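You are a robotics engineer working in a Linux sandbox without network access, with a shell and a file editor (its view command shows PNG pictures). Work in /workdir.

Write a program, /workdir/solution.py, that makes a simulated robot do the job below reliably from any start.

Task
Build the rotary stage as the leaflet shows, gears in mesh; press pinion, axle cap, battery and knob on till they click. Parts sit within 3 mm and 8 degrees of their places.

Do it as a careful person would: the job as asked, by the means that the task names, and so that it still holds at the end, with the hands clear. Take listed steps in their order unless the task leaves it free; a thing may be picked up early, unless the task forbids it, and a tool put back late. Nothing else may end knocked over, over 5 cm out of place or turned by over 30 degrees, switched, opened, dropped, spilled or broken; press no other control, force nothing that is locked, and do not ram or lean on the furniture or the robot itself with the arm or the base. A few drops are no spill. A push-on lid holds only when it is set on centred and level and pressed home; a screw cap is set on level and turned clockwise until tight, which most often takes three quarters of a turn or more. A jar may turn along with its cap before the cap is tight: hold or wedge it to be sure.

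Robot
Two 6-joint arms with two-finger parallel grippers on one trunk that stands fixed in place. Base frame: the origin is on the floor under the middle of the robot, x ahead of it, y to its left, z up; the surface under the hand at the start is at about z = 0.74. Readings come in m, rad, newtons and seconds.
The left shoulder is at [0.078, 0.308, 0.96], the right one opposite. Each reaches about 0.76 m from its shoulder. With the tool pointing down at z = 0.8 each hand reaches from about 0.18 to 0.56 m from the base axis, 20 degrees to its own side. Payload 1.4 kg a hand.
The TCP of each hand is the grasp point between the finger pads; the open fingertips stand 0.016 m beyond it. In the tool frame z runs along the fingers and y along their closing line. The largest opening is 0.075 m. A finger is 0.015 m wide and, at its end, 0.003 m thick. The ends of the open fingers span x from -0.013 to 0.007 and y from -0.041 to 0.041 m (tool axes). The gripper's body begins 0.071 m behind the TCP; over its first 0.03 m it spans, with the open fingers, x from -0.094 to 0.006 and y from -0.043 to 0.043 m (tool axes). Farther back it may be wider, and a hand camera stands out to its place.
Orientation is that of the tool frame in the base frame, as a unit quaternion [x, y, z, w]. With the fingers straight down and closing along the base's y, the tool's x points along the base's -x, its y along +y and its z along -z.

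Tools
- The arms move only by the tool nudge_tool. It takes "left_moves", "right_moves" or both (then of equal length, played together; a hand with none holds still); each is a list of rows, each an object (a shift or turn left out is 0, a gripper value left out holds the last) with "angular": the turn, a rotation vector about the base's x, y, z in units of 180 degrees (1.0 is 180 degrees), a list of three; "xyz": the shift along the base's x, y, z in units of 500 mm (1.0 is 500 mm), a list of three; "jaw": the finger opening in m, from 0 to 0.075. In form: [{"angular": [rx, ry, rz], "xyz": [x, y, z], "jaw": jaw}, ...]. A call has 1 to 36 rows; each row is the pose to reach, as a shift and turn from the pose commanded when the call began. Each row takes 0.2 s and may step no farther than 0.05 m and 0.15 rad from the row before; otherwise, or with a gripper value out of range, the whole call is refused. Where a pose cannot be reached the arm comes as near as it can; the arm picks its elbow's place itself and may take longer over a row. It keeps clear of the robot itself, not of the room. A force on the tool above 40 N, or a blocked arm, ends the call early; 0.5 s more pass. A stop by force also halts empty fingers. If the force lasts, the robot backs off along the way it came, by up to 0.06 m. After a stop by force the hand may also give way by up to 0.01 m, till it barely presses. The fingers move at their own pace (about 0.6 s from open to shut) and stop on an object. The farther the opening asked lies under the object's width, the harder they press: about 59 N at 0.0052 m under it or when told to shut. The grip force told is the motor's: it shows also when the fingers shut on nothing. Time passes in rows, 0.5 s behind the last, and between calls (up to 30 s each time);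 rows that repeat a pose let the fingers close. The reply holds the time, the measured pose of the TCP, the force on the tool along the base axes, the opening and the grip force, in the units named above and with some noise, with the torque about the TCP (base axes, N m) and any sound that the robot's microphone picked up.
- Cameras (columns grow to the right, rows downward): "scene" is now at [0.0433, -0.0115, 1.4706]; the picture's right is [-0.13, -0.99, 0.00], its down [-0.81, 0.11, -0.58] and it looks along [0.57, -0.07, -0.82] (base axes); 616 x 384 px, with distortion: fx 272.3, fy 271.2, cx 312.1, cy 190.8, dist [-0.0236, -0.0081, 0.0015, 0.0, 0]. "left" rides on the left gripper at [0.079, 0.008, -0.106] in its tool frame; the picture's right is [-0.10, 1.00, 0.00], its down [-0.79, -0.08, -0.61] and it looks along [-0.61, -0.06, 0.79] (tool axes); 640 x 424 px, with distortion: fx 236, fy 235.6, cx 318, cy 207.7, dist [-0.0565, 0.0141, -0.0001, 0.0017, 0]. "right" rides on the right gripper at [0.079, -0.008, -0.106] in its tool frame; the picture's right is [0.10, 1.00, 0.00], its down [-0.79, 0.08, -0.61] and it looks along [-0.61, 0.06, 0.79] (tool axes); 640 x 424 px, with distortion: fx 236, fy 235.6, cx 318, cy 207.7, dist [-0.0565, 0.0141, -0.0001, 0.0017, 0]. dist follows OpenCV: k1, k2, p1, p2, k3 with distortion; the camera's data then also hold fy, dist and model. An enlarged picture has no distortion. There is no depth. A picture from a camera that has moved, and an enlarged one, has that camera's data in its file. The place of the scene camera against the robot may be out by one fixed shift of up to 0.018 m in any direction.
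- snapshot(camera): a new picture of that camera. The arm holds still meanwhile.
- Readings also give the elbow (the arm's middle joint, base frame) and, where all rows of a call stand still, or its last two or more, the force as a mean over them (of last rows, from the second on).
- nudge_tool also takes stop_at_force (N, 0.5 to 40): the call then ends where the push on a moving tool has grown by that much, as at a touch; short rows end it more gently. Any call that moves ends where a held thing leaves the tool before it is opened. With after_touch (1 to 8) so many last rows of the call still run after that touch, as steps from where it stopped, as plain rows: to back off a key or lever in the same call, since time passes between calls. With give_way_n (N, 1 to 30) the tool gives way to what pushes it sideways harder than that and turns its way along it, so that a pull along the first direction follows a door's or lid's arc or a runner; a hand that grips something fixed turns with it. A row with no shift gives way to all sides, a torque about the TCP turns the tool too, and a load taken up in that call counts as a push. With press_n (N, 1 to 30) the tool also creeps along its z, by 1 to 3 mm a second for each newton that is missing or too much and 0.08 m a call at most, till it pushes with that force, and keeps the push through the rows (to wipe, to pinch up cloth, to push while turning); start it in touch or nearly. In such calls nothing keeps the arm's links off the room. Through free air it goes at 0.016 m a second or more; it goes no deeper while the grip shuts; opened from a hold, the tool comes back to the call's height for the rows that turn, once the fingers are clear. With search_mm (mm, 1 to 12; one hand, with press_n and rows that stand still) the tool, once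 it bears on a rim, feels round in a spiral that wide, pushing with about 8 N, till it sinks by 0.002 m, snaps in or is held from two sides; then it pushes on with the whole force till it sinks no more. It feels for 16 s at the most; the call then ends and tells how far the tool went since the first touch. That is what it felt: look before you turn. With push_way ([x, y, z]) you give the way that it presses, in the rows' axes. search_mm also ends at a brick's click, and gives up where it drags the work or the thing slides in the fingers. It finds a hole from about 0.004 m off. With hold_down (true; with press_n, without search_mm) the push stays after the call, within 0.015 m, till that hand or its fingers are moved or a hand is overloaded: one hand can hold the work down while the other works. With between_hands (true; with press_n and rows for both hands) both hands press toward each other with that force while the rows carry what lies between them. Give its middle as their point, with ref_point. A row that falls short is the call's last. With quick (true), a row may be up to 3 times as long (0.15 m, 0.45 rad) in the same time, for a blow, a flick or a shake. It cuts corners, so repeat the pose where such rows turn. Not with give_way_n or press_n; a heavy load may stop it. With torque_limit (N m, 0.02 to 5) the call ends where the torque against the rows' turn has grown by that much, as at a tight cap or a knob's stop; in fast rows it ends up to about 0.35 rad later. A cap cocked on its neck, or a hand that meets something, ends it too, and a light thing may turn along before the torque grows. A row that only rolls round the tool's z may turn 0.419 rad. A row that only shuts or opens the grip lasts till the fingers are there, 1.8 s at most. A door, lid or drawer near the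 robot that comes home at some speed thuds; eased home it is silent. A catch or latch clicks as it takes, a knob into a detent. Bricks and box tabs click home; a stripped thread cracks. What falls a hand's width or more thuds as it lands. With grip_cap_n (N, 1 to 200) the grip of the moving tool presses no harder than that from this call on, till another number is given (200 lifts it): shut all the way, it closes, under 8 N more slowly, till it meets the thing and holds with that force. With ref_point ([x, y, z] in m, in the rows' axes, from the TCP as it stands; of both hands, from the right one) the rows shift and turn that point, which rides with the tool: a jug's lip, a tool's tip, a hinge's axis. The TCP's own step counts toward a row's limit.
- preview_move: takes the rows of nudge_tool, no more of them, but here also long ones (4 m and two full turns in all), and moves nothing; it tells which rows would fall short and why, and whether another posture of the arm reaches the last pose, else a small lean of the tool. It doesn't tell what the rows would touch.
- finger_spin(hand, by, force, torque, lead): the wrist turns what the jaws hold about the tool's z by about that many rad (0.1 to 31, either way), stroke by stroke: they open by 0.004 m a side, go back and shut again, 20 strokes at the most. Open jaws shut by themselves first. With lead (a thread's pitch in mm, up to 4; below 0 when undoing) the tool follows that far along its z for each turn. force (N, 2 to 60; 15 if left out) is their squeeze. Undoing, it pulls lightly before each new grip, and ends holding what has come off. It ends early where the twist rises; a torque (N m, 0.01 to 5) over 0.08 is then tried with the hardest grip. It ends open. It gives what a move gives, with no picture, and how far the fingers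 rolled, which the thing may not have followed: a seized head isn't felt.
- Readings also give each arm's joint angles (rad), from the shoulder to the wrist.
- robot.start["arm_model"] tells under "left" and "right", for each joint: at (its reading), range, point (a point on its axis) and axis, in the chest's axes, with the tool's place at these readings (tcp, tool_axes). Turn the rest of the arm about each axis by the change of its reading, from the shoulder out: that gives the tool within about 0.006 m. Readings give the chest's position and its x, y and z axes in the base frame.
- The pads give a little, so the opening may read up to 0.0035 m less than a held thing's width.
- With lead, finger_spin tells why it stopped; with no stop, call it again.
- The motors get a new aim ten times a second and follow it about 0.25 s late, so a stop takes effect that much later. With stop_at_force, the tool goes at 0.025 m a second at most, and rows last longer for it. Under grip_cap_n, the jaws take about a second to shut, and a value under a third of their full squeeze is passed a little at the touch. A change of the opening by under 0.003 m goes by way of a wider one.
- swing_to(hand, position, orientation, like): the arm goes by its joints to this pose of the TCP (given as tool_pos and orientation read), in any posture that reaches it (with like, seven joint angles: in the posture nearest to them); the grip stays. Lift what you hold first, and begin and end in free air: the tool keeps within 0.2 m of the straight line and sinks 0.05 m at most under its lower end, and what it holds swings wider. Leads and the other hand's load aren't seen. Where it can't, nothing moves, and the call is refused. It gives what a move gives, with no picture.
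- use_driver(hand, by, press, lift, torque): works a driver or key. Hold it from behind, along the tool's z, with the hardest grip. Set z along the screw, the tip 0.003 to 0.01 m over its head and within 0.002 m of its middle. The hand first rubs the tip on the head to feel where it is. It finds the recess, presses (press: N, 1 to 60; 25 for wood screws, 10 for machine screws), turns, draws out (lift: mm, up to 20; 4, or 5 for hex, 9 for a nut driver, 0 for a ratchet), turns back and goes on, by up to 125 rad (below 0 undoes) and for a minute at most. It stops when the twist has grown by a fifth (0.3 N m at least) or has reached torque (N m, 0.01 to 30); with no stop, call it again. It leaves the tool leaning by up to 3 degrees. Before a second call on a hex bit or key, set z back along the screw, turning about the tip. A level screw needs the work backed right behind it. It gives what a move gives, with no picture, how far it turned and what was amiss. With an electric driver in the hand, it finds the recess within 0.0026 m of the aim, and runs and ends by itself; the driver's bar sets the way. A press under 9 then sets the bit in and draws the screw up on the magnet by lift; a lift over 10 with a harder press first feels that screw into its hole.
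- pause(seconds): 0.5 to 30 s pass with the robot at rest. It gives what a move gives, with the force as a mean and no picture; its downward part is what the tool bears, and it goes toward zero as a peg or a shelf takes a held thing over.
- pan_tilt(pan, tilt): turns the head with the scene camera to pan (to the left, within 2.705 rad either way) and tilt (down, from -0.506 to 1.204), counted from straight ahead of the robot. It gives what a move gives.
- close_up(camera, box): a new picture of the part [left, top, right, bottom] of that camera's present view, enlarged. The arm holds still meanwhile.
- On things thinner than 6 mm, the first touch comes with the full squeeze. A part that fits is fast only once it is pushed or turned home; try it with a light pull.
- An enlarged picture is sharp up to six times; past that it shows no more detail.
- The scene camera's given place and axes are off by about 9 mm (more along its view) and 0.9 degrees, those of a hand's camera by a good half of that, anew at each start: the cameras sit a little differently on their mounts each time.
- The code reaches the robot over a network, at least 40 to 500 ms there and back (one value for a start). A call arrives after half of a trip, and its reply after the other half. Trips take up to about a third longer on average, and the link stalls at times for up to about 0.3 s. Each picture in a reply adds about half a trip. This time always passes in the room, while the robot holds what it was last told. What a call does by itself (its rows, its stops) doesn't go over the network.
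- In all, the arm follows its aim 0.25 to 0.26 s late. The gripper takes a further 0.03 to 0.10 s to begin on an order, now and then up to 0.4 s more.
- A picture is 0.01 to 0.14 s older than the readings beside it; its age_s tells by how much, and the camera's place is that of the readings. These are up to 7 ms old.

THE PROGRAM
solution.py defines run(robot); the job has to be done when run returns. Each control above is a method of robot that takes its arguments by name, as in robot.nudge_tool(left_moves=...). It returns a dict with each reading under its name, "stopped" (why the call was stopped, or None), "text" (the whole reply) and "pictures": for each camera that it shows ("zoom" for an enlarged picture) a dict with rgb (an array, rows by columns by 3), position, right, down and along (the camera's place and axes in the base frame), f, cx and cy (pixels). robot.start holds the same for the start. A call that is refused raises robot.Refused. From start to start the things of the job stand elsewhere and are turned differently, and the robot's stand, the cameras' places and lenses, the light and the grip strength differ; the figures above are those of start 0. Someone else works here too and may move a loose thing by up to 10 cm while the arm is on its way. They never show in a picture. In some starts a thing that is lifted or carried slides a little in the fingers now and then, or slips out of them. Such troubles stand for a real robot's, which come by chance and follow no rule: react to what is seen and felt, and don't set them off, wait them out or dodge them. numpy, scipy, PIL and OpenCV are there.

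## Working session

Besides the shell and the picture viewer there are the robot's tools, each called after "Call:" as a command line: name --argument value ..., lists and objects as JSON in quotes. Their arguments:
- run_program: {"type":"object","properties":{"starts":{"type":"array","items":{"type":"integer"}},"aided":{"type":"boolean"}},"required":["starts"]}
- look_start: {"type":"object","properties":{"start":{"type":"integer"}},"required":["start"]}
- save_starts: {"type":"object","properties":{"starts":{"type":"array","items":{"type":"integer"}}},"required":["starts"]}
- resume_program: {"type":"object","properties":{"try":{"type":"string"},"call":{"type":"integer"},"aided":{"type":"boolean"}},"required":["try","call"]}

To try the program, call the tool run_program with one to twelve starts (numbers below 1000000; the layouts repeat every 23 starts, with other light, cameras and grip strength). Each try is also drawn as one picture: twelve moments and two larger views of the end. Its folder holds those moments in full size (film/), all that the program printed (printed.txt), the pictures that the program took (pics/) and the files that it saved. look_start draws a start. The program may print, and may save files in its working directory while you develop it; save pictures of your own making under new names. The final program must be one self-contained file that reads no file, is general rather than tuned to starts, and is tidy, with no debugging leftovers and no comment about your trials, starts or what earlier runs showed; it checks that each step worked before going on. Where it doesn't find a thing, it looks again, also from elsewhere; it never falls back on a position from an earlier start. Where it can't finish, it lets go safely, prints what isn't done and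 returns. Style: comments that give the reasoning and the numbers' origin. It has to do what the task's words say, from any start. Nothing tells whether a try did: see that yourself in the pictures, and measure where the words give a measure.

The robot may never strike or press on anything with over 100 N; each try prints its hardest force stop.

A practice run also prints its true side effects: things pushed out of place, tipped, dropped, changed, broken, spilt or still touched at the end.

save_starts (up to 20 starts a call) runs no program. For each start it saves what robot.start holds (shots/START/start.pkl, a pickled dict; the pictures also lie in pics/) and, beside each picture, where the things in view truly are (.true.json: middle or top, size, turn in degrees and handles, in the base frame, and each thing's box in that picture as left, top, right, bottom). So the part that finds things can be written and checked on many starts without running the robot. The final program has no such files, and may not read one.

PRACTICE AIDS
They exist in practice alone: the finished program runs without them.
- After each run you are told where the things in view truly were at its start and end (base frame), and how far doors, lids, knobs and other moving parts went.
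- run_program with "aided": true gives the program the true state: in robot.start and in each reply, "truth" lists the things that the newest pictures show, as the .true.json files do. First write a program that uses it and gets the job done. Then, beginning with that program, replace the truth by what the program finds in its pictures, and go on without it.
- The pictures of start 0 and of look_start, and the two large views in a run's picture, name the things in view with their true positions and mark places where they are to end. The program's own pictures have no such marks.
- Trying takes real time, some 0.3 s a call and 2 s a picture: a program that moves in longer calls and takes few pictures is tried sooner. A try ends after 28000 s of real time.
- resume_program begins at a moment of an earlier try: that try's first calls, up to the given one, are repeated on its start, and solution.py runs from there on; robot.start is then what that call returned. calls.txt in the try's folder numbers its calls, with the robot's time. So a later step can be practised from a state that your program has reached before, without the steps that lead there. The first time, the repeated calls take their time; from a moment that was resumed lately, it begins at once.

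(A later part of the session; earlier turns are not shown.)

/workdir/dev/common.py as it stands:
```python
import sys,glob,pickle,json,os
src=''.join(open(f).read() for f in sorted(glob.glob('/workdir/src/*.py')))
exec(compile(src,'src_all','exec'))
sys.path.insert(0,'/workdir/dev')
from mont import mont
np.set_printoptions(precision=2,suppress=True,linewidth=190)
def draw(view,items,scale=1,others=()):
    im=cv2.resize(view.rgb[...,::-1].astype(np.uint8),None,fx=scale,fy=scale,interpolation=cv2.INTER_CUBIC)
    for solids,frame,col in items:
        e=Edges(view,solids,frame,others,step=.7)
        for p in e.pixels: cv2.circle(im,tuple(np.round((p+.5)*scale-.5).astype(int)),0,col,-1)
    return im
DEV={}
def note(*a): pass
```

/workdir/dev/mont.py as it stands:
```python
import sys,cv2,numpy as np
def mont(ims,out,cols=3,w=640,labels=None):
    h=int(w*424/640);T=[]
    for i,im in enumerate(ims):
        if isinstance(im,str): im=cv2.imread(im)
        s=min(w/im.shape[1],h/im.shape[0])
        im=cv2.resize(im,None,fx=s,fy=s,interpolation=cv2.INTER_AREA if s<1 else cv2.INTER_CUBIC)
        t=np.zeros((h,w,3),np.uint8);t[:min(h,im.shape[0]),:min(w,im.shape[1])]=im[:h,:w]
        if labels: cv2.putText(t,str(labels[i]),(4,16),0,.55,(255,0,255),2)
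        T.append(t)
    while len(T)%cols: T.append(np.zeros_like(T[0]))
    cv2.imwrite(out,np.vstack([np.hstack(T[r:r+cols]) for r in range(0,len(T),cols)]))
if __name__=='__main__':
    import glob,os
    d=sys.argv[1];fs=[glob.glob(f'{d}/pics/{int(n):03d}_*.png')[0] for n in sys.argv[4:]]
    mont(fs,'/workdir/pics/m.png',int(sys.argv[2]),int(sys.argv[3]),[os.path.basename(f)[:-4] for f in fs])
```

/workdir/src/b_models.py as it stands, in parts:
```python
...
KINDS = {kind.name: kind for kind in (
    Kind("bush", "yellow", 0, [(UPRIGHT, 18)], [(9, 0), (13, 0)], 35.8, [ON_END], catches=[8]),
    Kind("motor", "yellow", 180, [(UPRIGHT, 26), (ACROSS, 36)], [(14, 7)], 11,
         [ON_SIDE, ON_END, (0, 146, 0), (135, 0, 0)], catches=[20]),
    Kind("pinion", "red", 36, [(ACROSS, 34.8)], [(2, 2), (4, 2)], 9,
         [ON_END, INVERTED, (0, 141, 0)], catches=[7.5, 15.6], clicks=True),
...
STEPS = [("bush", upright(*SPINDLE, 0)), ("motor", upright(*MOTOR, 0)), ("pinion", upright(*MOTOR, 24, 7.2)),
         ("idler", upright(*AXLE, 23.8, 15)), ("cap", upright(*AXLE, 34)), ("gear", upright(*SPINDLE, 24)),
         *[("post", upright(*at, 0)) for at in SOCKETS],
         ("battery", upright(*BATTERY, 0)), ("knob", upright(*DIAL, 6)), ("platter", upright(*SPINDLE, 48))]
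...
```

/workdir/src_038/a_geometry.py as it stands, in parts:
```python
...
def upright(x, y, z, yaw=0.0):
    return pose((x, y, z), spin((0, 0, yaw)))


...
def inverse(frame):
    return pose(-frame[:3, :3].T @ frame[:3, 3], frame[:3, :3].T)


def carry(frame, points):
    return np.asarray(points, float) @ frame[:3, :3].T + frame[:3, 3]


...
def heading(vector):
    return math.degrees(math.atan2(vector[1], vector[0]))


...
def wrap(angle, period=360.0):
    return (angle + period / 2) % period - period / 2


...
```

Call:
run_program --starts '[100,101,102,103,104,105,106,107,108,109,110,111]'

```text
start 100: the program ran to its end; ended at 733 s after 463 calls; force stops 0; side effects: none; picture: runs/039_start100/film.png
truly, at the start (base frame, m): roller post middle [0.335, 0.257, 0.764], turned -108.0 degrees; roller post middle [0.377, 0.455, 0.764], turned 177.0 degrees; roller post middle [0.408, 0.503, 0.764], turned 124.0 degrees; brass bush middle [0.31, 0.105, 0.752], turned 176.0 degrees; gear motor middle [0.625, 0.141, 0.756], turned 179.0 degrees; yellow idler gear middle [0.467, -0.028, 0.745], turned 171.0 degrees; blue drive gear middle [0.638, -0.171, 0.752], turned -161.0 degrees; stage platter middle [0.537, 0.464, 0.759], turned -101.0 degrees; red pinion middle [0.378, -0.05, 0.749], turned 121.0 degrees; axle cap middle [0.318, -0.168, 0.746], turned 23.0 degrees; stage battery middle [0.533, -0.079, 0.752], turned -90.0 degrees; speed knob middle [0.308, 0.164, 0.748], turned 113.0 degrees; stage base middle [0.468, 0.195, 0.767], turned -90.0 degrees
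truly, at the end (base frame, m): roller post middle [0.538, 0.188, 0.776], turned 62.0 degrees; roller post middle [0.416, 0.148, 0.776], turned -13.0 degrees; roller post middle [0.444, 0.261, 0.776], turned 94.0 degrees; brass bush middle [0.468, 0.195, 0.764], turned 115.0 degrees; gear motor middle [0.466, 0.132, 0.768], turned 90.0 degrees; yellow idler gear middle [0.495, 0.148, 0.781], turned 150.0 degrees; blue drive gear middle [0.468, 0.195, 0.788], turned -120.0 degrees; stage platter middle [0.468, 0.195, 0.799], turned -90.0 degrees; red pinion middle [0.466, 0.132, 0.785], turned -54.0 degrees; axle cap middle [0.495, 0.148, 0.792], turned 33.0 degrees; stage battery middle [0.394, 0.223, 0.764], turned -89.0 degrees; speed knob middle [0.389, 0.116, 0.767], turned 94.0 degrees; beech test block middle [0.363, -0.545, 0.757], turned -85.0 degrees; bouillon box middle [0.463, -0.545, 0.756], turned -96.0 degrees; brown carton left bottom flap middle [0.373, -0.745, 0.748], turned to 0.0 degrees (shut 90.0, open 0.0); brown carton front bottom flap middle [0.369, -0.78, 0.742], turned to 0.0 degrees (shut 90.0, open 0.0)
truly, parts that move: brown carton left wall turns from 90 (shut) to 0 (open) degrees: 2 at the start, 2 to 2 on the way, 2 at the end; brown carton left bottom flap turns from 90 (shut) to 0 (open) degrees: 0 at the start, 0 to 0 on the way, 0 at the end; brown carton front bottom flap turns from 90 (shut) to 0 (open) degrees: 0 at the start, 0 to 0 on the way, 0 at the end; brown carton left top flap turns from 90 (shut) to 0 (open) degrees: 0 at the start, 0 to 0 on the way, 0 at the end
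the left arm falls short of the motor; looking again
The rotary stage is built.

start 101: the program ran to its end; ended at 706 s after 453 calls; force stops 0; side effects: none; picture: runs/039_start101/film.png
truly, at the start (base frame, m): roller post middle [0.283, -0.112, 0.764], turned -118.0 degrees; roller post middle [0.338, 0.327, 0.764], turned -143.0 degrees; roller post middle [0.582, -0.2, 0.764], turned 73.0 degrees; brass bush middle [0.345, 0.257, 0.752], turned -150.0 degrees; gear motor middle [0.413, -0.216, 0.756], turned 98.0 degrees; yellow idler gear middle [0.346, -0.292, 0.745], turned 116.0 degrees; blue drive gear middle [0.64, -0.292, 0.752], turned 174.0 degrees; stage platter middle [0.529, 0.219, 0.759], turned -102.0 degrees; red pinion middle [0.517, -0.203, 0.749], turned 64.0 degrees; axle cap middle [0.382, 0.131, 0.746], turned -28.0 degrees; stage battery middle [0.327, -0.384, 0.752], turned -57.0 degrees; speed knob middle [0.462, -0.275, 0.748], turned 119.0 degrees; stage base middle [0.468, -0.055, 0.767], turned -90.0 degrees; platter rest middle [0.529, 0.219, 0.75], turned -112.0 degrees; beech test block middle [0.363, -0.795, 0.757], turned -85.0 degrees; bouillon box middle [0.463, -0.795, 0.756], turned -96.0 degrees
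truly, at the end (base frame, m): roller post middle [0.538, -0.06, 0.776], turned -127.0 degrees; roller post middle [0.444, 0.01, 0.776], turned -122.0 degrees; roller post middle [0.416, -0.102, 0.776], turned -127.0 degrees; brass bush middle [0.468, -0.054, 0.764], turned -179.0 degrees; gear motor middle [0.466, -0.118, 0.768], turned 90.0 degrees; yellow idler gear middle [0.495, -0.102, 0.781], turned 120.0 degrees; blue drive gear middle [0.468, -0.055, 0.788], turned 120.0 degrees; stage platter middle [0.469, -0.054, 0.799], turned -90.0 degrees; red pinion middle [0.466, -0.118, 0.785], turned 18.0 degrees; axle cap middle [0.495, -0.102, 0.792], turned 81.0 degrees; stage battery middle [0.394, -0.027, 0.764], turned 90.0 degrees; speed knob middle [0.389, -0.134, 0.767], turned -40.0 degrees; beech test block middle [0.363, -0.795, 0.757], turned -85.0 degrees; bouillon box middle [0.463, -0.795, 0.756], turned -96.0 degrees
The rotary stage is built.

start 102: the program ran to its end; ended at 684 s after 470 calls; force stops 0; side effects: none; picture: runs/039_start102/film.png
truly, at the start (base frame, m): roller post middle [0.497, 0.069, 0.764], turned -47.0 degrees; roller post middle [0.593, 0.077, 0.764], turned 13.0 degrees; roller post middle [0.69, 0.203, 0.764], turned -129.0 degrees; brass bush middle [0.634, 0.185, 0.752], turned -118.0 degrees; gear motor middle [0.223, -0.328, 0.756], turned -138.0 degrees; yellow idler gear middle [0.355, -0.205, 0.745], turned 168.0 degrees; blue drive gear middle [0.55, -0.392, 0.752], turned -24.0 degrees; stage platter middle [0.751, 0.025, 0.759], turned -126.0 degrees; red pinion middle [0.453, 0.003, 0.749], turned -86.0 degrees; axle cap middle [0.302, -0.233, 0.746], turned -122.0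 degrees; stage battery middle [0.342, -0.449, 0.752], turned -141.0 degrees; speed knob middle [0.428, -0.24, 0.748], turned -93.0 degrees; stage base middle [0.539, -0.122, 0.767], turned -135.0 degrees
truly, at the end (base frame, m): roller post middle [0.585, -0.176, 0.776], turned -127.0 degrees; roller post middle [0.569, -0.059, 0.776], turned 3.0 degrees; roller post middle [0.47, -0.119, 0.776], turned 151.0 degrees; gear motor middle [0.494, -0.165, 0.768], turned 45.0 degrees; yellow idler gear middle [0.526, -0.175, 0.781], turned -165.0 degrees; blue drive gear middle [0.54, -0.123, 0.788], turned 0.0 degrees; stage platter middle [0.54, -0.123, 0.799], turned -135.0 degrees; red pinion middle [0.494, -0.165, 0.785], turned -27.0 degrees; stage battery middle [0.507, -0.05, 0.764], turned -135.0 degrees; speed knob middle [0.428, -0.122, 0.767], turned 59.0 degrees; gelatin box middle [0.087, -0.716, 0.755], turned -127.0 degrees; bouillon box middle [0.013, -0.642, 0.756], turned -141.0 degrees; beech test block middle [-0.058, -0.571, 0.757], turned -130.0 degrees
The rotary stage is built.

start 103: the program ran to its end; ended at 741 s after 416 calls; force stops 0; side effects: none; picture: runs/039_start103/film.png
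truly, at the start (base frame, m): roller post middle [0.495, 0.443, 0.764], turned -73.0 degrees; roller post middle [0.439, 0.219, 0.764], turned 170.0 degrees; roller post middle [0.373, 0.38, 0.764], turned -164.0 degrees; brass bush middle [0.376, -0.061, 0.752], turned -83.0 degrees; gear motor middle [0.432, -0.128, 0.756], turned 42.0 degrees; yellow idler gear middle [0.438, -0.356, 0.745], turned -19.0 degrees; blue drive gear middle [0.66, -0.149, 0.752], turned -95.0 degrees; stage platter middle [0.586, 0.28, 0.759], turned -95.0 degrees; red pinion middle [0.374, -0.19, 0.749], turned -100.0 degrees; axle cap middle [0.563, -0.173, 0.746], turned -74.0 degrees; speed knob middle [0.381, -0.269, 0.748], turned -33.0 degrees; stage base middle [0.518, 0.045, 0.767], turned -90.0 degrees; platter rest middle [0.586, 0.28, 0.75], turned -105.0 degrees
truly, at the end (base frame, m): roller post middle [0.588, 0.039, 0.776], turned 178.0 degrees; roller post middle [0.494, 0.111, 0.776], turned -130.0 degrees; roller post middle [0.466, -0.002, 0.776], turned 76.0 degrees; brass bush middle [0.518, 0.045, 0.764], turned 116.0 degrees; gear motor middle [0.516, -0.017, 0.768], turned 90.0 degrees; yellow idler gear middle [0.545, -0.002, 0.781], turned -59.0 degrees; blue drive gear middle [0.518, 0.045, 0.788], turned -75.0 degrees; stage platter middle [0.518, 0.046, 0.799], turned -90.0 degrees; red pinion middle [0.516, -0.017, 0.785], turned -162.0 degrees; axle cap middle [0.545, -0.002, 0.792], turned -124.0 degrees; stage battery middle [0.444, 0.073, 0.764], turned -90.0 degrees; speed knob middle [0.439, -0.034, 0.767], turned -84.0 degrees; beech test block middle [0.413, -0.695, 0.757], turned -85.0 degrees; bouillon box middle [0.513, -0.695, 0.756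], turned -96.0 degrees; brown carton left bottom flap middle [0.423, -0.895, 0.748], turned to 0.0 degrees (shut 90.0, open 0.0)
truly, parts that move: brown carton left bottom flap turns from 90 (shut) to 0 (open) degrees: 0 at the start, 0 to 0 on the way, 0 at the end
The rotary stage is built.

start 104: the program ran to its end; ended at 699 s after 450 calls; force stops 0; side effects: none; picture: runs/039_start104/film.png
truly, at the start (base frame, m): roller post middle [0.313, 0.013, 0.764], turned -169.0 degrees; roller post middle [0.259, 0.094, 0.764], turned 124.0 degrees; roller post middle [0.341, -0.024, 0.764], turned 58.0 degrees; brass bush middle [0.491, 0.22, 0.752], turned 81.0 degrees; gear motor middle [0.604, -0.089, 0.756], turned -99.0 degrees; yellow idler gear middle [0.713, -0.204, 0.745], turned 106.0 degrees; blue drive gear middle [0.714, -0.007, 0.752], turned 10.0 degrees; stage platter middle [0.346, 0.259, 0.759], turned -36.0 degrees; red pinion middle [0.51, -0.173, 0.749], turned 17.0 degrees; axle cap middle [0.402, -0.101, 0.746], turned 24.0 degrees; stage battery middle [0.575, -0.273, 0.752], turned -22.0 degrees; speed knob middle [0.542, -0.12, 0.748], turned 83.0 degrees; platter rest middle [0.346, 0.259, 0.75], turned -46.0 degrees; stage base middle [0.476, 0.045, 0.767], turned -45.0 degrees
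truly, at the end (base frame, m): roller post middle [0.412, 0.074, 0.776], turned 131.0 degrees; roller post middle [0.473, -0.025, 0.776], turned 45.0 degrees; roller post middle [0.53, 0.089, 0.776], turned 138.0 degrees; brass bush middle [0.476, 0.044, 0.764], turned 111.0 degrees; gear motor middle [0.519, -0.002, 0.768], turned -45.0 degrees; yellow idler gear middle [0.529, 0.031, 0.781], turned 165.0 degrees; blue drive gear middle [0.476, 0.045, 0.788], turned -31.0 degrees; stage platter middle [0.476, 0.044, 0.799], turned 135.0 degrees; red pinion middle [0.519, -0.002, 0.785], turned -46.0 degrees; axle cap middle [0.528, 0.03, 0.792], turned 75.0 degrees; stage battery middle [0.404, 0.012, 0.764], turned -45.0 degrees; speed knob middle [0.476, -0.067, 0.767], turned -121.0 degrees; platter rest middle [0.346, 0.259, 0.75], turned -45.0 degrees
The rotary stage is built.

start 105: the program ran to its end; ended at 698 s after 457 calls; force stops 0; side effects: none; picture: runs/039_start105/film.png
truly, at the start (base frame, m): roller post middle [0.264, 0.052, 0.764], turned 78.0 degrees; roller post middle [0.307, -0.02, 0.764], turned -12.0 degrees; roller post middle [0.24, 0.476, 0.764], turned -130.0 degrees; brass bush middle [0.482, 0.24, 0.752], turned -106.0 degrees; gear motor middle [0.245, 0.157, 0.756], turned 160.0 degrees; yellow idler gear middle [0.491, -0.031, 0.745], turned 166.0 degrees; blue drive gear middle [0.586, -0.185, 0.752], turned 115.0 degrees; stage platter middle [0.291, 0.325, 0.759], turned -35.0 degrees; red pinion middle [0.7, -0.069, 0.749], turned 36.0 degrees; axle cap middle [0.383, -0.051, 0.746], turned 69.0 degrees; stage battery middle [0.566, 0.02, 0.752], turned -83.0 degrees; speed knob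 middle [0.553, -0.058, 0.748], turned 19.0 degrees; stage base middle [0.405, 0.115, 0.767], turned -45.0 degrees; platter rest middle [0.291, 0.325, 0.75], turned -45.0 degrees; rotary stage leaflet middle [0.587, 0.409, 0.873], turned -38.0 degrees
truly, at the end (base frame, m): roller post middle [0.341, 0.145, 0.776], turned 78.0 degrees; roller post middle [0.401, 0.046, 0.776], turned -152.0 degrees; roller post middle [0.458, 0.16, 0.776], turned -120.0 degrees; gear motor middle [0.448, 0.07, 0.768], turned -45.0 degrees; yellow idler gear middle [0.458, 0.101, 0.781], turned -103.0 degrees; blue drive gear middle [0.405, 0.115, 0.788], turned 166.0 degrees; stage platter middle [0.404, 0.115, 0.799], turned -45.0 degrees; red pinion middle [0.448, 0.07, 0.785], turned 63.0 degrees; axle cap middle [0.458, 0.101, 0.792], turned -1.0 degrees; stage battery middle [0.333, 0.083, 0.764], turned -44.0 degrees; speed knob middle [0.405, 0.004, 0.767], turned 67.0 degrees; platter rest middle [0.291, 0.324, 0.75], turned -45.0 degrees; rotary stage leaflet middle [0.587, 0.409, 0.873], turned -38.0 degrees
the left camera doesn't show the bush where it was; looking again
the gear is not in the fingers as it should be; looking again
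The rotary stage is built.

start 106: the program ran to its end; ended at 681 s after 440 calls; force stops 0; side effects: none; picture: runs/039_start106/film.png
truly, at the start (base frame, m): roller post middle [0.322, 0.37, 0.764], turned -105.0 degrees; roller post middle [0.397, 0.504, 0.764], turned -53.0 degrees; roller post middle [0.293, 0.207, 0.764], turned 1.0 degrees; brass bush middle [0.603, 0.189, 0.752], turned 155.0 degrees; gear motor middle [0.358, -0.283, 0.756], turned -90.0 degrees; yellow idler gear middle [0.705, -0.252, 0.745], turned 30.0 degrees; blue drive gear middle [0.523, -0.093, 0.752], turned 145.0 degrees; stage platter middle [0.443, 0.359, 0.759], turned -95.0 degrees; red pinion middle [0.563, -0.214, 0.749], turned -8.0 degrees; axle cap middle [0.51, -0.218, 0.746], turned 46.0 degrees; stage battery middle [0.348, -0.144, 0.752], turned -175.0 degrees; speed knob middle [0.401, -0.043, 0.748], turned 91.0 degrees; stage base middle [0.468, 0.095, 0.767], turned -90.0 degrees; platter rest middle [0.443, 0.359, 0.75], turned -105.0 degrees; beech test block middle [0.363, -0.645, 0.757], turned -85.0 degrees; bouillon box middle [0.463, -0.645, 0.756], turned -96.0 degrees
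truly, at the end (base frame, m): roller post middle [0.416, 0.048, 0.776], turned 155.0 degrees; roller post middle [0.538, 0.088, 0.776], turned 48.0 degrees; roller post middle [0.444, 0.16, 0.776], turned -79.0 degrees; brass bush middle [0.468, 0.095, 0.764], turned -11.0 degrees; gear motor middle [0.465, 0.032, 0.768], turned -90.0 degrees; yellow idler gear middle [0.495, 0.048, 0.781], turned 30.0 degrees; blue drive gear middle [0.468, 0.095, 0.788], turned 90.0 degrees; stage platter middle [0.468, 0.095, 0.799], turned -90.0 degrees; red pinion middle [0.465, 0.032, 0.785], turned 18.0 degrees; axle cap middle [0.495, 0.048, 0.792], turned -44.0 degrees; stage battery middle [0.394, 0.123, 0.764], turned -90.0 degrees; speed knob middle [0.389, 0.016, 0.767], turned -29.0 degrees; beech test block middle [0.363, -0.645, 0.757], turned -85.0 degrees; bouillon box middle [0.463, -0.645, 0.756], turned -96.0 degrees; platter rest middle [0.443, 0.359, 0.75], turned -105.0 degrees; brown carton left bottom flap middle [0.373, -0.845, 0.748], turned to 0.0 degrees (shut 90.0, open 0.0)
truly, parts that move: brown carton left bottom flap turns from 90 (shut) to 0 (open) degrees: 0 at the start, 0 to 0 on the way, 0 at the end
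The rotary stage is built.

start 107: the program ran to its end; ended at 674 s after 440 calls; force stops 0; side effects: none; picture: runs/039_start107/film.png
truly, at the start (base frame, m): roller post middle [0.256, 0.546, 0.764], turned 14.0 degrees; roller post middle [0.359, 0.518, 0.764], turned 150.0 degrees; roller post middle [0.278, 0.271, 0.764], turned 81.0 degrees; brass bush middle [0.305, 0.566, 0.752], turned 161.0 degrees; gear motor middle [0.602, 0.344, 0.756], turned 116.0 degrees; yellow idler gear middle [0.3, 0.045, 0.745], turned -86.0 degrees; blue drive gear middle [0.445, -0.123, 0.752], turned 91.0 degrees; stage platter middle [0.506, 0.496, 0.759], turned -69.0 degrees; red pinion middle [0.432, 0.008, 0.749], turned -144.0 degrees; axle cap middle [0.639, 0.005, 0.746], turned -54.0 degrees; stage battery middle [0.596, 0.162, 0.752], turned 67.0 degrees; speed knob middle [0.331, 0.404, 0.748], turned -37.0 degrees; beech test block middle [0.313, -0.495, 0.757], turned -85.0 degrees; bouillon box middle [0.413, -0.495, 0.756], turned -96.0 degrees; stage base middle [0.418, 0.245, 0.767], turned -90.0 degrees; gelatin box middle [0.518, -0.495, 0.755], turned -82.0 degrees
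truly, at the end (base frame, m): roller post middle [0.394, 0.311, 0.776], turned -56.0 degrees; roller post middle [0.366, 0.198, 0.776], turned -30.0 degrees; roller post middle [0.488, 0.239, 0.776], turned 92.0 degrees; brass bush middle [0.418, 0.245, 0.764], turned 1.0 degrees; gear motor middle [0.416, 0.183, 0.768], turned 90.0 degrees; yellow idler gear middle [0.445, 0.198, 0.781], turned 30.0 degrees; blue drive gear middle [0.418, 0.245, 0.788], turned 45.0 degrees; stage platter middle [0.418, 0.245, 0.799], turned -90.0 degrees; red pinion middle [0.416, 0.183, 0.785], turned -163.0 degrees; stage battery middle [0.344, 0.273, 0.764], turned 90.0 degrees; speed knob middle [0.339, 0.166, 0.767], turned 163.0 degrees; beech test block middle [0.313, -0.495, 0.757], turned -85.0 degrees; bouillon box middle [0.413, -0.495, 0.756], turned -96.0 degrees; brown carton left bottom flap middle [0.323, -0.695, 0.748], turned to 0.0 degrees (shut 90.0, open 0.0); brown carton front bottom flap middle [0.319, -0.73, 0.742], turned to 0.0 degrees (shut 90.0, open 0.0); brown carton left wall middle [0.408, -0.695, 0.748], turned to 2.0 degrees (shut 90.0, open 0.0)
truly, parts that move: brown carton left bottom flap turns from 90 (shut) to 0 (open) degrees: 0 at the start, 0 to 0 on the way, 0 at the end; brown carton front bottom flap turns from 90 (shut) to 0 (open) degrees: 0 at the start, 0 to 0 on the way, 0 at the end; brown carton left top flap turns from 90 (shut) to 0 (open) degrees: 0 at the start, 0 to 0 on the way, 0 at the end; brown carton left wall turns from 90 (shut) to 0 (open) degrees: 2 at the start, 2 to 2 on the way, 2 at the end
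The rotary stage is built.

start 108: the program ran to its end; ended at 756 s after 443 calls; force stops 0; side effects: none; picture: runs/039_start108/film.png
truly, at the start (base frame, m): roller post middle [0.362, 0.188, 0.764], turned -1.0 degrees; roller post middle [0.371, 0.259, 0.764], turned -26.0 degrees; roller post middle [0.449, 0.51, 0.764], turned -85.0 degrees; brass bush middle [0.478, 0.435, 0.752], turned -91.0 degrees; gear motor middle [0.531, -0.011, 0.756], turned -73.0 degrees; yellow idler gear middle [0.669, 0.114, 0.745], turned -23.0 degrees; blue drive gear middle [0.63, -0.026, 0.752], turned -174.0 degrees; stage platter middle [0.607, 0.369, 0.759], turned -83.0 degrees; red pinion middle [0.444, -0.174, 0.749], turned -97.0 degrees; axle cap middle [0.391, -0.15, 0.746], turned 135.0 degrees; stage battery middle [0.451, -0.029, 0.752], turned 126.0 degrees; speed knob middle [0.589, -0.172, 0.748], turned -104.0 degrees; stage base middle [0.518, 0.145, 0.767], turned -90.0 degrees; beech test block middle [0.413, -0.595, 0.757], turned -85.0 degrees; platter rest middle [0.607, 0.369, 0.75], turned -93.0 degrees; bouillon box middle [0.513, -0.595, 0.756], turned -96.0 degrees
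truly, at the end (base frame, m): roller post middle [0.466, 0.098, 0.776], turned -141.0 degrees; roller post middle [0.588, 0.139, 0.776], turned 64.0 degrees; roller post middle [0.494, 0.211, 0.776], turned -125.0 degrees; brass bush middle [0.518, 0.145, 0.764], turned 173.0 degrees; gear motor middle [0.516, 0.083, 0.768], turned -90.0 degrees; yellow idler gear middle [0.545, 0.098, 0.781], turned 30.0 degrees; blue drive gear middle [0.518, 0.146, 0.788], turned -165.0 degrees; stage platter middle [0.518, 0.145, 0.799], turned -90.0 degrees; red pinion middle [0.516, 0.083, 0.785], turned -162.0 degrees; axle cap middle [0.545, 0.098, 0.792], turned 127.0 degrees; stage battery middle [0.444, 0.173, 0.764], turned 90.0 degrees; speed knob middle [0.439, 0.066, 0.767], turned -82.0 degrees; beech test block middle [0.413, -0.595, 0.757], turned -85.0 degrees; bouillon box middle [0.513, -0.595, 0.756], turned -96.0 degrees; brown carton left bottom flap middle [0.423, -0.795, 0.748], turned to 0.0 degrees (shut 90.0, open 0.0); brown carton front bottom flap middle [0.419, -0.83, 0.742], turned to 0.0 degrees (shut 90.0, open 0.0)
truly, parts that move: brown carton left bottom flap turns from 90 (shut) to 0 (open) degrees: 0 at the start, 0 to 0 on the way, 0 at the end; brown carton front bottom flap turns from 90 (shut) to 0 (open) degrees: 0 at the start, 0 to 0 on the way, 0 at the end; brown carton left wall turns from 90 (shut) to 0 (open) degrees: 2 at the start, 2 to 2 on the way, 2 at the end
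the left camera doesn't show the motor where it was; looking again
the right camera doesn't show the motor where it was; looking again
The rotary stage is built.

start 109: the program ran to its end; ended at 924 s after 546 calls; force stops 0; side effects: none; picture: runs/039_start109/film.png
truly, at the start (base frame, m): roller post middle [0.365, 0.332, 0.764], turned 106.0 degrees; roller post middle [0.615, 0.071, 0.764], turned -88.0 degrees; roller post middle [0.36, 0.204, 0.764], turned 99.0 degrees; brass bush middle [0.595, 0.123, 0.752], turned 168.0 degrees; gear motor middle [0.318, -0.121, 0.756], turned -55.0 degrees; yellow idler gear middle [0.635, -0.032, 0.745], turned 93.0 degrees; blue drive gear middle [0.605, -0.242, 0.752], turned 84.0 degrees; stage platter middle [0.553, 0.258, 0.759], turned -75.0 degrees; red pinion middle [0.502, -0.192, 0.749], turned 176.0 degrees; axle cap middle [0.342, 0.137, 0.746], turned 47.0 degrees; stage battery middle [0.403, -0.358, 0.752], turned -30.0 degrees; speed knob middle [0.452, -0.274, 0.748], turned 128.0 degrees; stage base middle [0.468, -0.005, 0.767], turned -90.0 degrees; platter rest middle [0.553, 0.258, 0.75], turned -85.0 degrees
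truly, at the end (base frame, m): roller post middle [0.444, 0.061, 0.776], turned 155.0 degrees; roller post middle [0.416, -0.052, 0.776], turned -128.0 degrees; roller post middle [0.538, -0.011, 0.776], turned -170.0 degrees; brass bush middle [0.468, -0.005, 0.764], turned 108.0 degrees; gear motor middle [0.466, -0.068, 0.768], turned 90.0 degrees; yellow idler gear middle [0.495, -0.052, 0.781], turned 57.0 degrees; blue drive gear middle [0.468, -0.005, 0.788], turned 60.0 degrees; stage platter middle [0.468, -0.004, 0.799], turned -90.0 degrees; red pinion middle [0.466, -0.068, 0.785], turned -90.0 degrees; axle cap middle [0.495, -0.052, 0.792], turned 19.0 degrees; stage battery middle [0.394, 0.023, 0.764], turned 90.0 degrees; speed knob middle [0.389, -0.084, 0.767], turned 47.0 degrees; beech test block middle [0.363, -0.745, 0.757], turned -85.0 degrees; bouillon box middle [0.463, -0.745, 0.756], turned -96.0 degrees; gelatin box middle [0.568, -0.745, 0.755], turned -82.0 degrees
the right arm was stopped on its way: stopped in row 16 (right hand): the held thing left the tool; the commanded pose is now the measured one; looking again
the motor is nowhere to be seen; looking again
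The rotary stage is built.

start 110: the program ran to its end; ended at 647 s after 435 calls; force stops 0; side effects: none; picture: runs/039_start110/film.png
truly, at the start (base frame, m): roller post middle [0.475, 0.123, 0.764], turned -78.0 degrees; roller post middle [0.46, 0.049, 0.764], turned 103.0 degrees; roller post middle [0.47, -0.065, 0.764], turned 112.0 degrees; brass bush middle [0.483, 0.195, 0.752], turned -76.0 degrees; gear motor middle [0.572, -0.361, 0.756], turned -82.0 degrees; yellow idler gear middle [0.726, -0.358, 0.745], turned 172.0 degrees; blue drive gear middle [0.721, -0.223, 0.752], turned -180.0 degrees; stage platter middle [0.673, 0.17, 0.759], turned -80.0 degrees; red pinion middle [0.645, -0.413, 0.749], turned -140.0 degrees; axle cap middle [0.525, -0.264, 0.746], turned -165.0 degrees; stage battery middle [0.5, -0.343, 0.752], turned 12.0 degrees; speed knob middle [0.464, -0.235, 0.748], turned 26.0 degrees; stage base middle [0.618, -0.055, 0.767], turned -90.0 degrees; platter rest middle [0.673, 0.17, 0.75], turned -90.0 degrees
truly, at the end (base frame, m): roller post middle [0.594, 0.01, 0.776], turned 2.0 degrees; roller post middle [0.688, -0.061, 0.776], turned 12.0 degrees; roller post middle [0.566, -0.102, 0.776], turned 12.0 degrees; brass bush middle [0.618, -0.055, 0.764], turned -105.0 degrees; gear motor middle [0.616, -0.118, 0.768], turned -90.0 degrees; yellow idler gear middle [0.646, -0.102, 0.781], turned -179.0 degrees; blue drive gear middle [0.618, -0.055, 0.788], turned 166.0 degrees; stage platter middle [0.619, -0.056, 0.799], turned -90.0 degrees; red pinion middle [0.616, -0.118, 0.785], turned -127.0 degrees; axle cap middle [0.645, -0.102, 0.792], turned 126.0 degrees; stage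 battery middle [0.544, -0.027, 0.764], turned 90.0 degrees; speed knob middle [0.539, -0.134, 0.767], turned -63.0 degrees; beech test block middle [0.513, -0.795, 0.757], turned -85.0 degrees
the right camera doesn't show the motor where it was; looking again
The rotary stage is built.

start 111: the program ran to its end; ended at 639 s after 404 calls; force stops 0; side effects: none; picture: runs/039_start111/film.png
truly, at the start (base frame, m): roller post middle [0.342, 0.198, 0.764], turned 107.0 degrees; roller post middle [0.629, 0.024, 0.764], turned 162.0 degrees; roller post middle [0.421, -0.202, 0.764], turned 39.0 degrees; brass bush middle [0.362, 0.098, 0.752], turned 127.0 degrees; gear motor middle [0.472, -0.309, 0.756], turned -6.0 degrees; yellow idler gear middle [0.354, -0.302, 0.745], turned 51.0 degrees; blue drive gear middle [0.588, -0.36, 0.752], turned 133.0 degrees; stage platter middle [0.512, 0.169, 0.759], turned -90.0 degrees; red pinion middle [0.376, -0.404, 0.749], turned -1.0 degrees; axle cap middle [0.339, -0.097, 0.746], turned 173.0 degrees; stage battery middle [0.581, -0.242, 0.752], turned 106.0 degrees; speed knob middle [0.657, -0.119, 0.748], turned -129.0 degrees; platter rest middle [0.512, 0.169, 0.75], turned -100.0 degrees; stage base middle [0.468, -0.055, 0.767], turned -90.0 degrees; beech test block middle [0.363, -0.795, 0.757], turned -85.0 degrees
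truly, at the end (base frame, m): roller post middle [0.444, 0.011, 0.776], turned 127.0 degrees; roller post middle [0.416, -0.102, 0.776], turned 133.0 degrees; roller post middle [0.538, -0.061, 0.776], turned 148.0 degrees; brass bush middle [0.468, -0.055, 0.764], turned -99.0 degrees; gear motor middle [0.466, -0.118, 0.768], turned 90.0 degrees; yellow idler gear middle [0.495, -0.102, 0.781], turned 150.0 degrees; blue drive gear middle [0.468, -0.055, 0.788], turned 90.0 degrees; stage platter middle [0.469, -0.055, 0.799], turned -91.0 degrees; red pinion middle [0.466, -0.118, 0.785], turned 18.0 degrees; axle cap middle [0.495, -0.102, 0.792], turned 63.0 degrees; stage battery middle [0.394, -0.027, 0.764], turned 90.0 degrees; speed knob middle [0.389, -0.134, 0.767], turned -179.0 degrees; beech test block middle [0.363, -0.795, 0.757], turned -85.0 degrees; bouillon box middle [0.463, -0.795, 0.756], turned -96.0 degrees
The rotary stage is built.
```

```bash
cd /workdir; ls runs/039_start109 runs/039_start109/film
```

```text
runs/039_start109:
calls.txt
film
film.png
pics
printed.txt
solution.py

runs/039_start109/film:
00_0s.png
01_39s.png
02_82s.png
03_110s.png
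04_149s.png
05_199s.png
06_290s.png
07_371s.png
08_461s.png
09_579s.png
10_806s.png
11_924s.png
```

View /workdir/runs/039_start109/film.png

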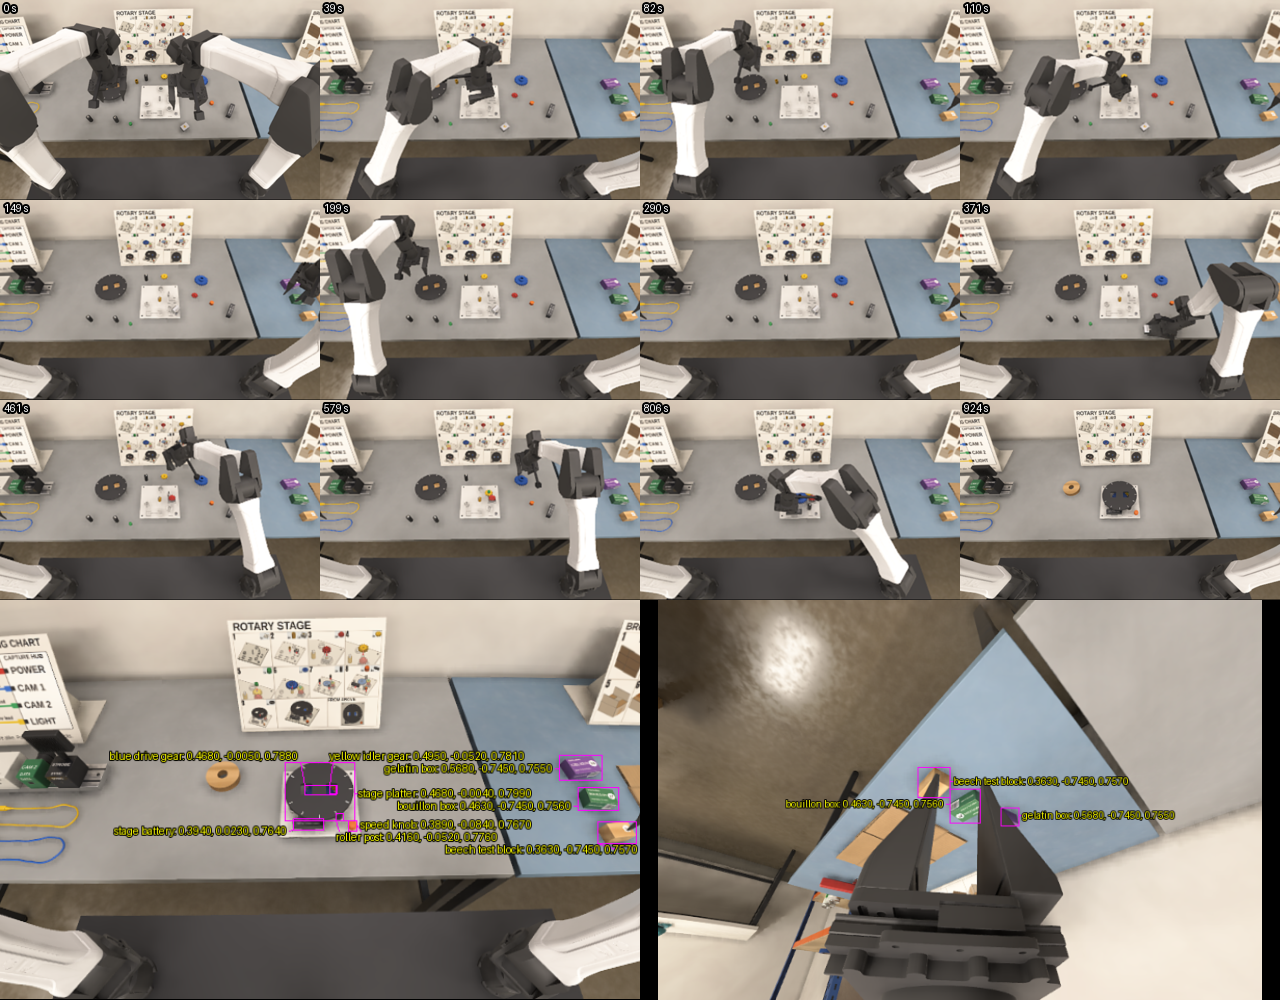

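```bash
cd /workdir && head -c 900 runs/039_start109/calls.txt; echo; grep -c -i 'snap\|click' runs/039_start109/calls.txt; cat > dev/ends.py <<'E'
"""measures reported end poses (mm, deg) against the seats; None = not in view"""
from common import *
ORDER='post post post bush motor idler gear platter pinion cap battery knob'.split()
Z=dict(post=776,bush=764,motor=768,idler=781,gear=788,platter=799,pinion=785,cap=792,battery=764,knob=767)
def check(line):
    head,*rest=[x.split() for x in line.split(';')];s,bx,by,byaw=map(float,head);W=inverse(upright(bx,by,0,byaw));worst=(0,'');turn=0;yaw={};miss=[]
    for n,r in zip(ORDER,rest):
        if not r: miss.append(n);continue
        p=carry(W,[float(r[0]),float(r[1]),float(r[2])]);d=min(math.hypot(*(p-seat[:3,3])[:2],p[2]-Z[n]) for m,seat in STEPS if m==n);worst=max(worst,(d,n))
        if len(r)>3:
            yaw[n]=wrap(float(r[3])-byaw-heading(dict(STEPS)[n][:3,0]),KINDS[n].period)
            if KINDS[n].period==180: turn=max(turn,abs(yaw[n]))
    mesh=[wrap(yaw[a]/KINDS[a].period+yaw[b]/KINDS[b].period,1) for a,b in (('pinion','idler'),('idler','gear'))]
    print(int(s),f'worst {worst[0]:.1f} mm ({worst[1]}) turn {turn:.0f} gears off',[round(yaw[k],1) for k in('pinion','idler','gear')],'mesh (pitches)',np.round(mesh,2),'hidden',miss)
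for line in open(sys.argv[1]):
    if line.strip(): check(line)
E
cat > /tmp/e39.txt <<'E'
100 468 195 -90;538 188 776;416 148 776;444 261 776;468 195 764;466 132 768 90;495 148 781 150;468 195 788 -120;468 195 799 -90;466 132 785 -54;495 148 792;394 223 764 -89;389 116 767
101 468 -55 -90;538 -60 776;444 10 776;416 -102 776;468 -54 764;466 -118 768 90;495 -102 781 120;468 -55 788 120;469 -54 799 -90;466 -118 785 18;495 -102 792;394 -27 764 90;389 -134 767
102 539 -122 -135;585 -176 776;569 -59 776;470 -119 776;;494 -165 768 45;526 -175 781 -165;540 -123 788 0;540 -123 799 -135;494 -165 785 -27;;507 -50 764 -135;428 -122 767
103 518 45 -90;588 39 776;494 111 776;466 -2 776;518 45 764;516 -17 768 90;545 -2 781 -59;518 45 788 -75;518 46 799 -90;516 -17 785 -162;545 -2 792;444 73 764 -90;439 -34 767
104 476 45 -45;412 74 776;473 -25 776;530 89 776;476 44 764;519 -2 768 -45;529 31 781 165;476 45 788 -31;476 44 799 135;519 -2 785 -46;528 30 792;404 12 764 -45;476 -67 767
105 405 115 -45;341 145 776;401 46 776;458 160 776;;448 70 768 -45;458 101 781 -103;405 115 788 166;404 115 799 -45;448 70 785 63;458 101 792;333 83 764 -44;405 4 767
106 468 95 -90;416 48 776;538 88 776;444 160 776;468 95 764;465 32 768 -90;495 48 781 30;468 95 788 90;468 95 799 -90;465 32 785 18;495 48 792;394 123 764 -90;389 16 767
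107 418 245 -90;394 311 776;366 198 776;488 239 776;418 245 764;416 183 768 90;445 198 781 30;418 245 788 45;418 245 799 -90;416 183 785 -163;;344 273 764 90;339 166 767
108 518 145 -90;466 98 776;588 139 776;494 211 776;518 145 764;516 83 768 -90;545 98 781 30;518 146 788 -165;518 145 799 -90;516 83 785 -162;545 98 792;444 173 764 90;439 66 767
109 468 -5 -90;444 61 776;416 -52 776;538 -11 776;468 -5 764;466 -68 768 90;495 -52 781 57;468 -5 788 60;468 -4 799 -90;466 -68 785 -90;495 -52 792;394 23 764 90;389 -84 767
110 618 -55 -90;594 10 776;688 -61 776;566 -102 776;618 -55 764;616 -118 768 -90;646 -102 781 -179;618 -55 788 166;619 -56 799 -90;616 -118 785 -127;645 -102 792;544 -27 764 90;539 -134 767
111 468 -55 -90;444 11 776;416 -102 776;538 -61 776;468 -55 764;466 -118 768 90;495 -102 781 150;468 -55 788 90;469 -55 799 -91;466 -118 785 18;495 -102 792;394 -27 764 90;389 -134 767
E
cd dev; python3 ends.py /tmp/e39.txt
```

```text
1 4.1 s nudge_tool
2 8.6 s nudge_tool
3 8.7 s close_up
4 9.0 s close_up
5 10.3 s close_up
6 10.5 s close_up
7 10.6 s close_up
8 10.8 s close_up
9 22.8 s nudge_tool
10 24.9 s nudge_tool
11 25.0 s close_up
12 25.4 s close_up
13 30.9 s nudge_tool
14 31.1 s close_up
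15 34.9 s nudge_tool
16 35.0 s close_up
17 39.5 s nudge_tool
18 39.6 s close_up
19 44.4 s nudge_tool
20 47.8 s nudge_tool
21 52.4 s nudge_tool
22 54.5 s nudge_tool
23 54.6 s close_up
24 55.1 s close_up
25 61.4 s nudge_tool
26 61.5 s close_up
27 65.3 s nudge_tool
28 65.4 s close_up
29 69.8 s nudge_tool
30 69.9 s close_up
31 75.0 s nudge_tool
32 77.2 s nudge_tool
33 82.0 s nudge_tool
34 84.2 s nudge_tool
35 84.3 s close_up
36 85.8 s nudge_tool
37 85.9 s close_up
38 87.7 s nudge_tool
39 87.7 s close_up
40 89.1 s nudge_tool
41 90.5 s nudge_tool
42 95.2 s nudge_tool
43 96.4 s nudge_tool
44 96.5 s close_up
45 98.1 s nudge_tool
46 98.2 
0
100 worst 0.9 mm (post) turn 1 gears off [-7.2, -15.0, 0.0] mesh (pitches) [ 0.3 -0.5] hidden []
101 worst 1.4 mm (platter) turn 0 gears off [-7.2, -15.0, 0.0] mesh (pitches) [ 0.3 -0.5] hidden []
102 worst 1.4 mm (platter) turn 0 gears off [-7.2, -15.0, 0.0] mesh (pitches) [ 0.3 -0.5] hidden ['bush', 'cap']
103 worst 1.0 mm (platter) turn 0 gears off [-7.2, -14.0, 0.0] mesh (pitches) [ 0.33 -0.47] hidden []
104 worst 1.3 mm (pinion) turn 0 gears off [-8.2, -15.0, -1.0] mesh (pitches) [0.27 0.43] hidden []
105 worst 1.0 mm (platter) turn 1 gears off [-7.2, -13.0, 1.0] mesh (pitches) [ 0.37 -0.37] hidden ['bush']
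106 worst 0.9 mm (post) turn 0 gears off [-7.2, -15.0, 0.0] mesh (pitches) [ 0.3 -0.5] hidden []
107 worst 0.6 mm (pinion) turn 0 gears off [-8.2, -15.0, 0.0] mesh (pitches) [ 0.27 -0.5 ] hidden ['cap']
108 worst 1.0 mm (gear) turn 0 gears off [-7.2, -15.0, 0.0] mesh (pitches) [ 0.3 -0.5] hidden []
109 worst 1.0 mm (platter) turn 0 gears off [-7.2, 12.0, 0.0] mesh (pitches) [0.2 0.4] hidden []
110 worst 1.4 mm (platter) turn 0 gears off [-8.2, -14.0, 1.0] mesh (pitches) [ 0.31 -0.4 ] hidden []
111 worst 1.0 mm (platter) turn 1 gears off [-7.2, -15.0, 0.0] mesh (pitches) [ 0.3 -0.5] hidden []
```

```bash
cd /workdir/dev && sed -i 's/-byaw-heading(dict(STEPS)\[n\]\[:3,0\]),/-byaw,/' ends.py && python3 ends.py /tmp/e39.txt; cmp ../solution.py clean_039.py && echo same
```

```text
100 worst 0.9 mm (post) turn 1 gears off [0.0, 0.0, 0.0] mesh (pitches) [0. 0.] hidden []
101 worst 1.4 mm (platter) turn 0 gears off [0.0, 0.0, 0.0] mesh (pitches) [0. 0.] hidden []
102 worst 1.4 mm (platter) turn 0 gears off [0.0, 0.0, 0.0] mesh (pitches) [0. 0.] hidden ['bush', 'cap']
103 worst 1.0 mm (platter) turn 0 gears off [0.0, 1.0, 0.0] mesh (pitches) [0.03 0.03] hidden []
104 worst 1.3 mm (pinion) turn 0 gears off [-1.0, 0.0, -1.0] mesh (pitches) [-0.03 -0.07] hidden []
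105 worst 1.0 mm (platter) turn 1 gears off [0.0, 2.0, 1.0] mesh (pitches) [0.07 0.13] hidden ['bush']
106 worst 0.9 mm (post) turn 0 gears off [0.0, 0.0, 0.0] mesh (pitches) [0. 0.] hidden []
107 worst 0.6 mm (pinion) turn 0 gears off [-1.0, 0.0, 0.0] mesh (pitches) [-0.03  0.  ] hidden ['cap']
108 worst 1.0 mm (gear) turn 0 gears off [0.0, 0.0, 0.0] mesh (pitches) [0. 0.] hidden []
109 worst 1.0 mm (platter) turn 0 gears off [0.0, -3.0, 0.0] mesh (pitches) [-0.1 -0.1] hidden []
110 worst 1.4 mm (platter) turn 0 gears off [-1.0, 1.0, 1.0] mesh (pitches) [0.01 0.1 ] hidden []
111 worst 1.0 mm (platter) turn 1 gears off [0.0, 0.0, 0.0] mesh (pitches) [0. 0.] hidden []cmp: clean_039.py: No such file or directory
```

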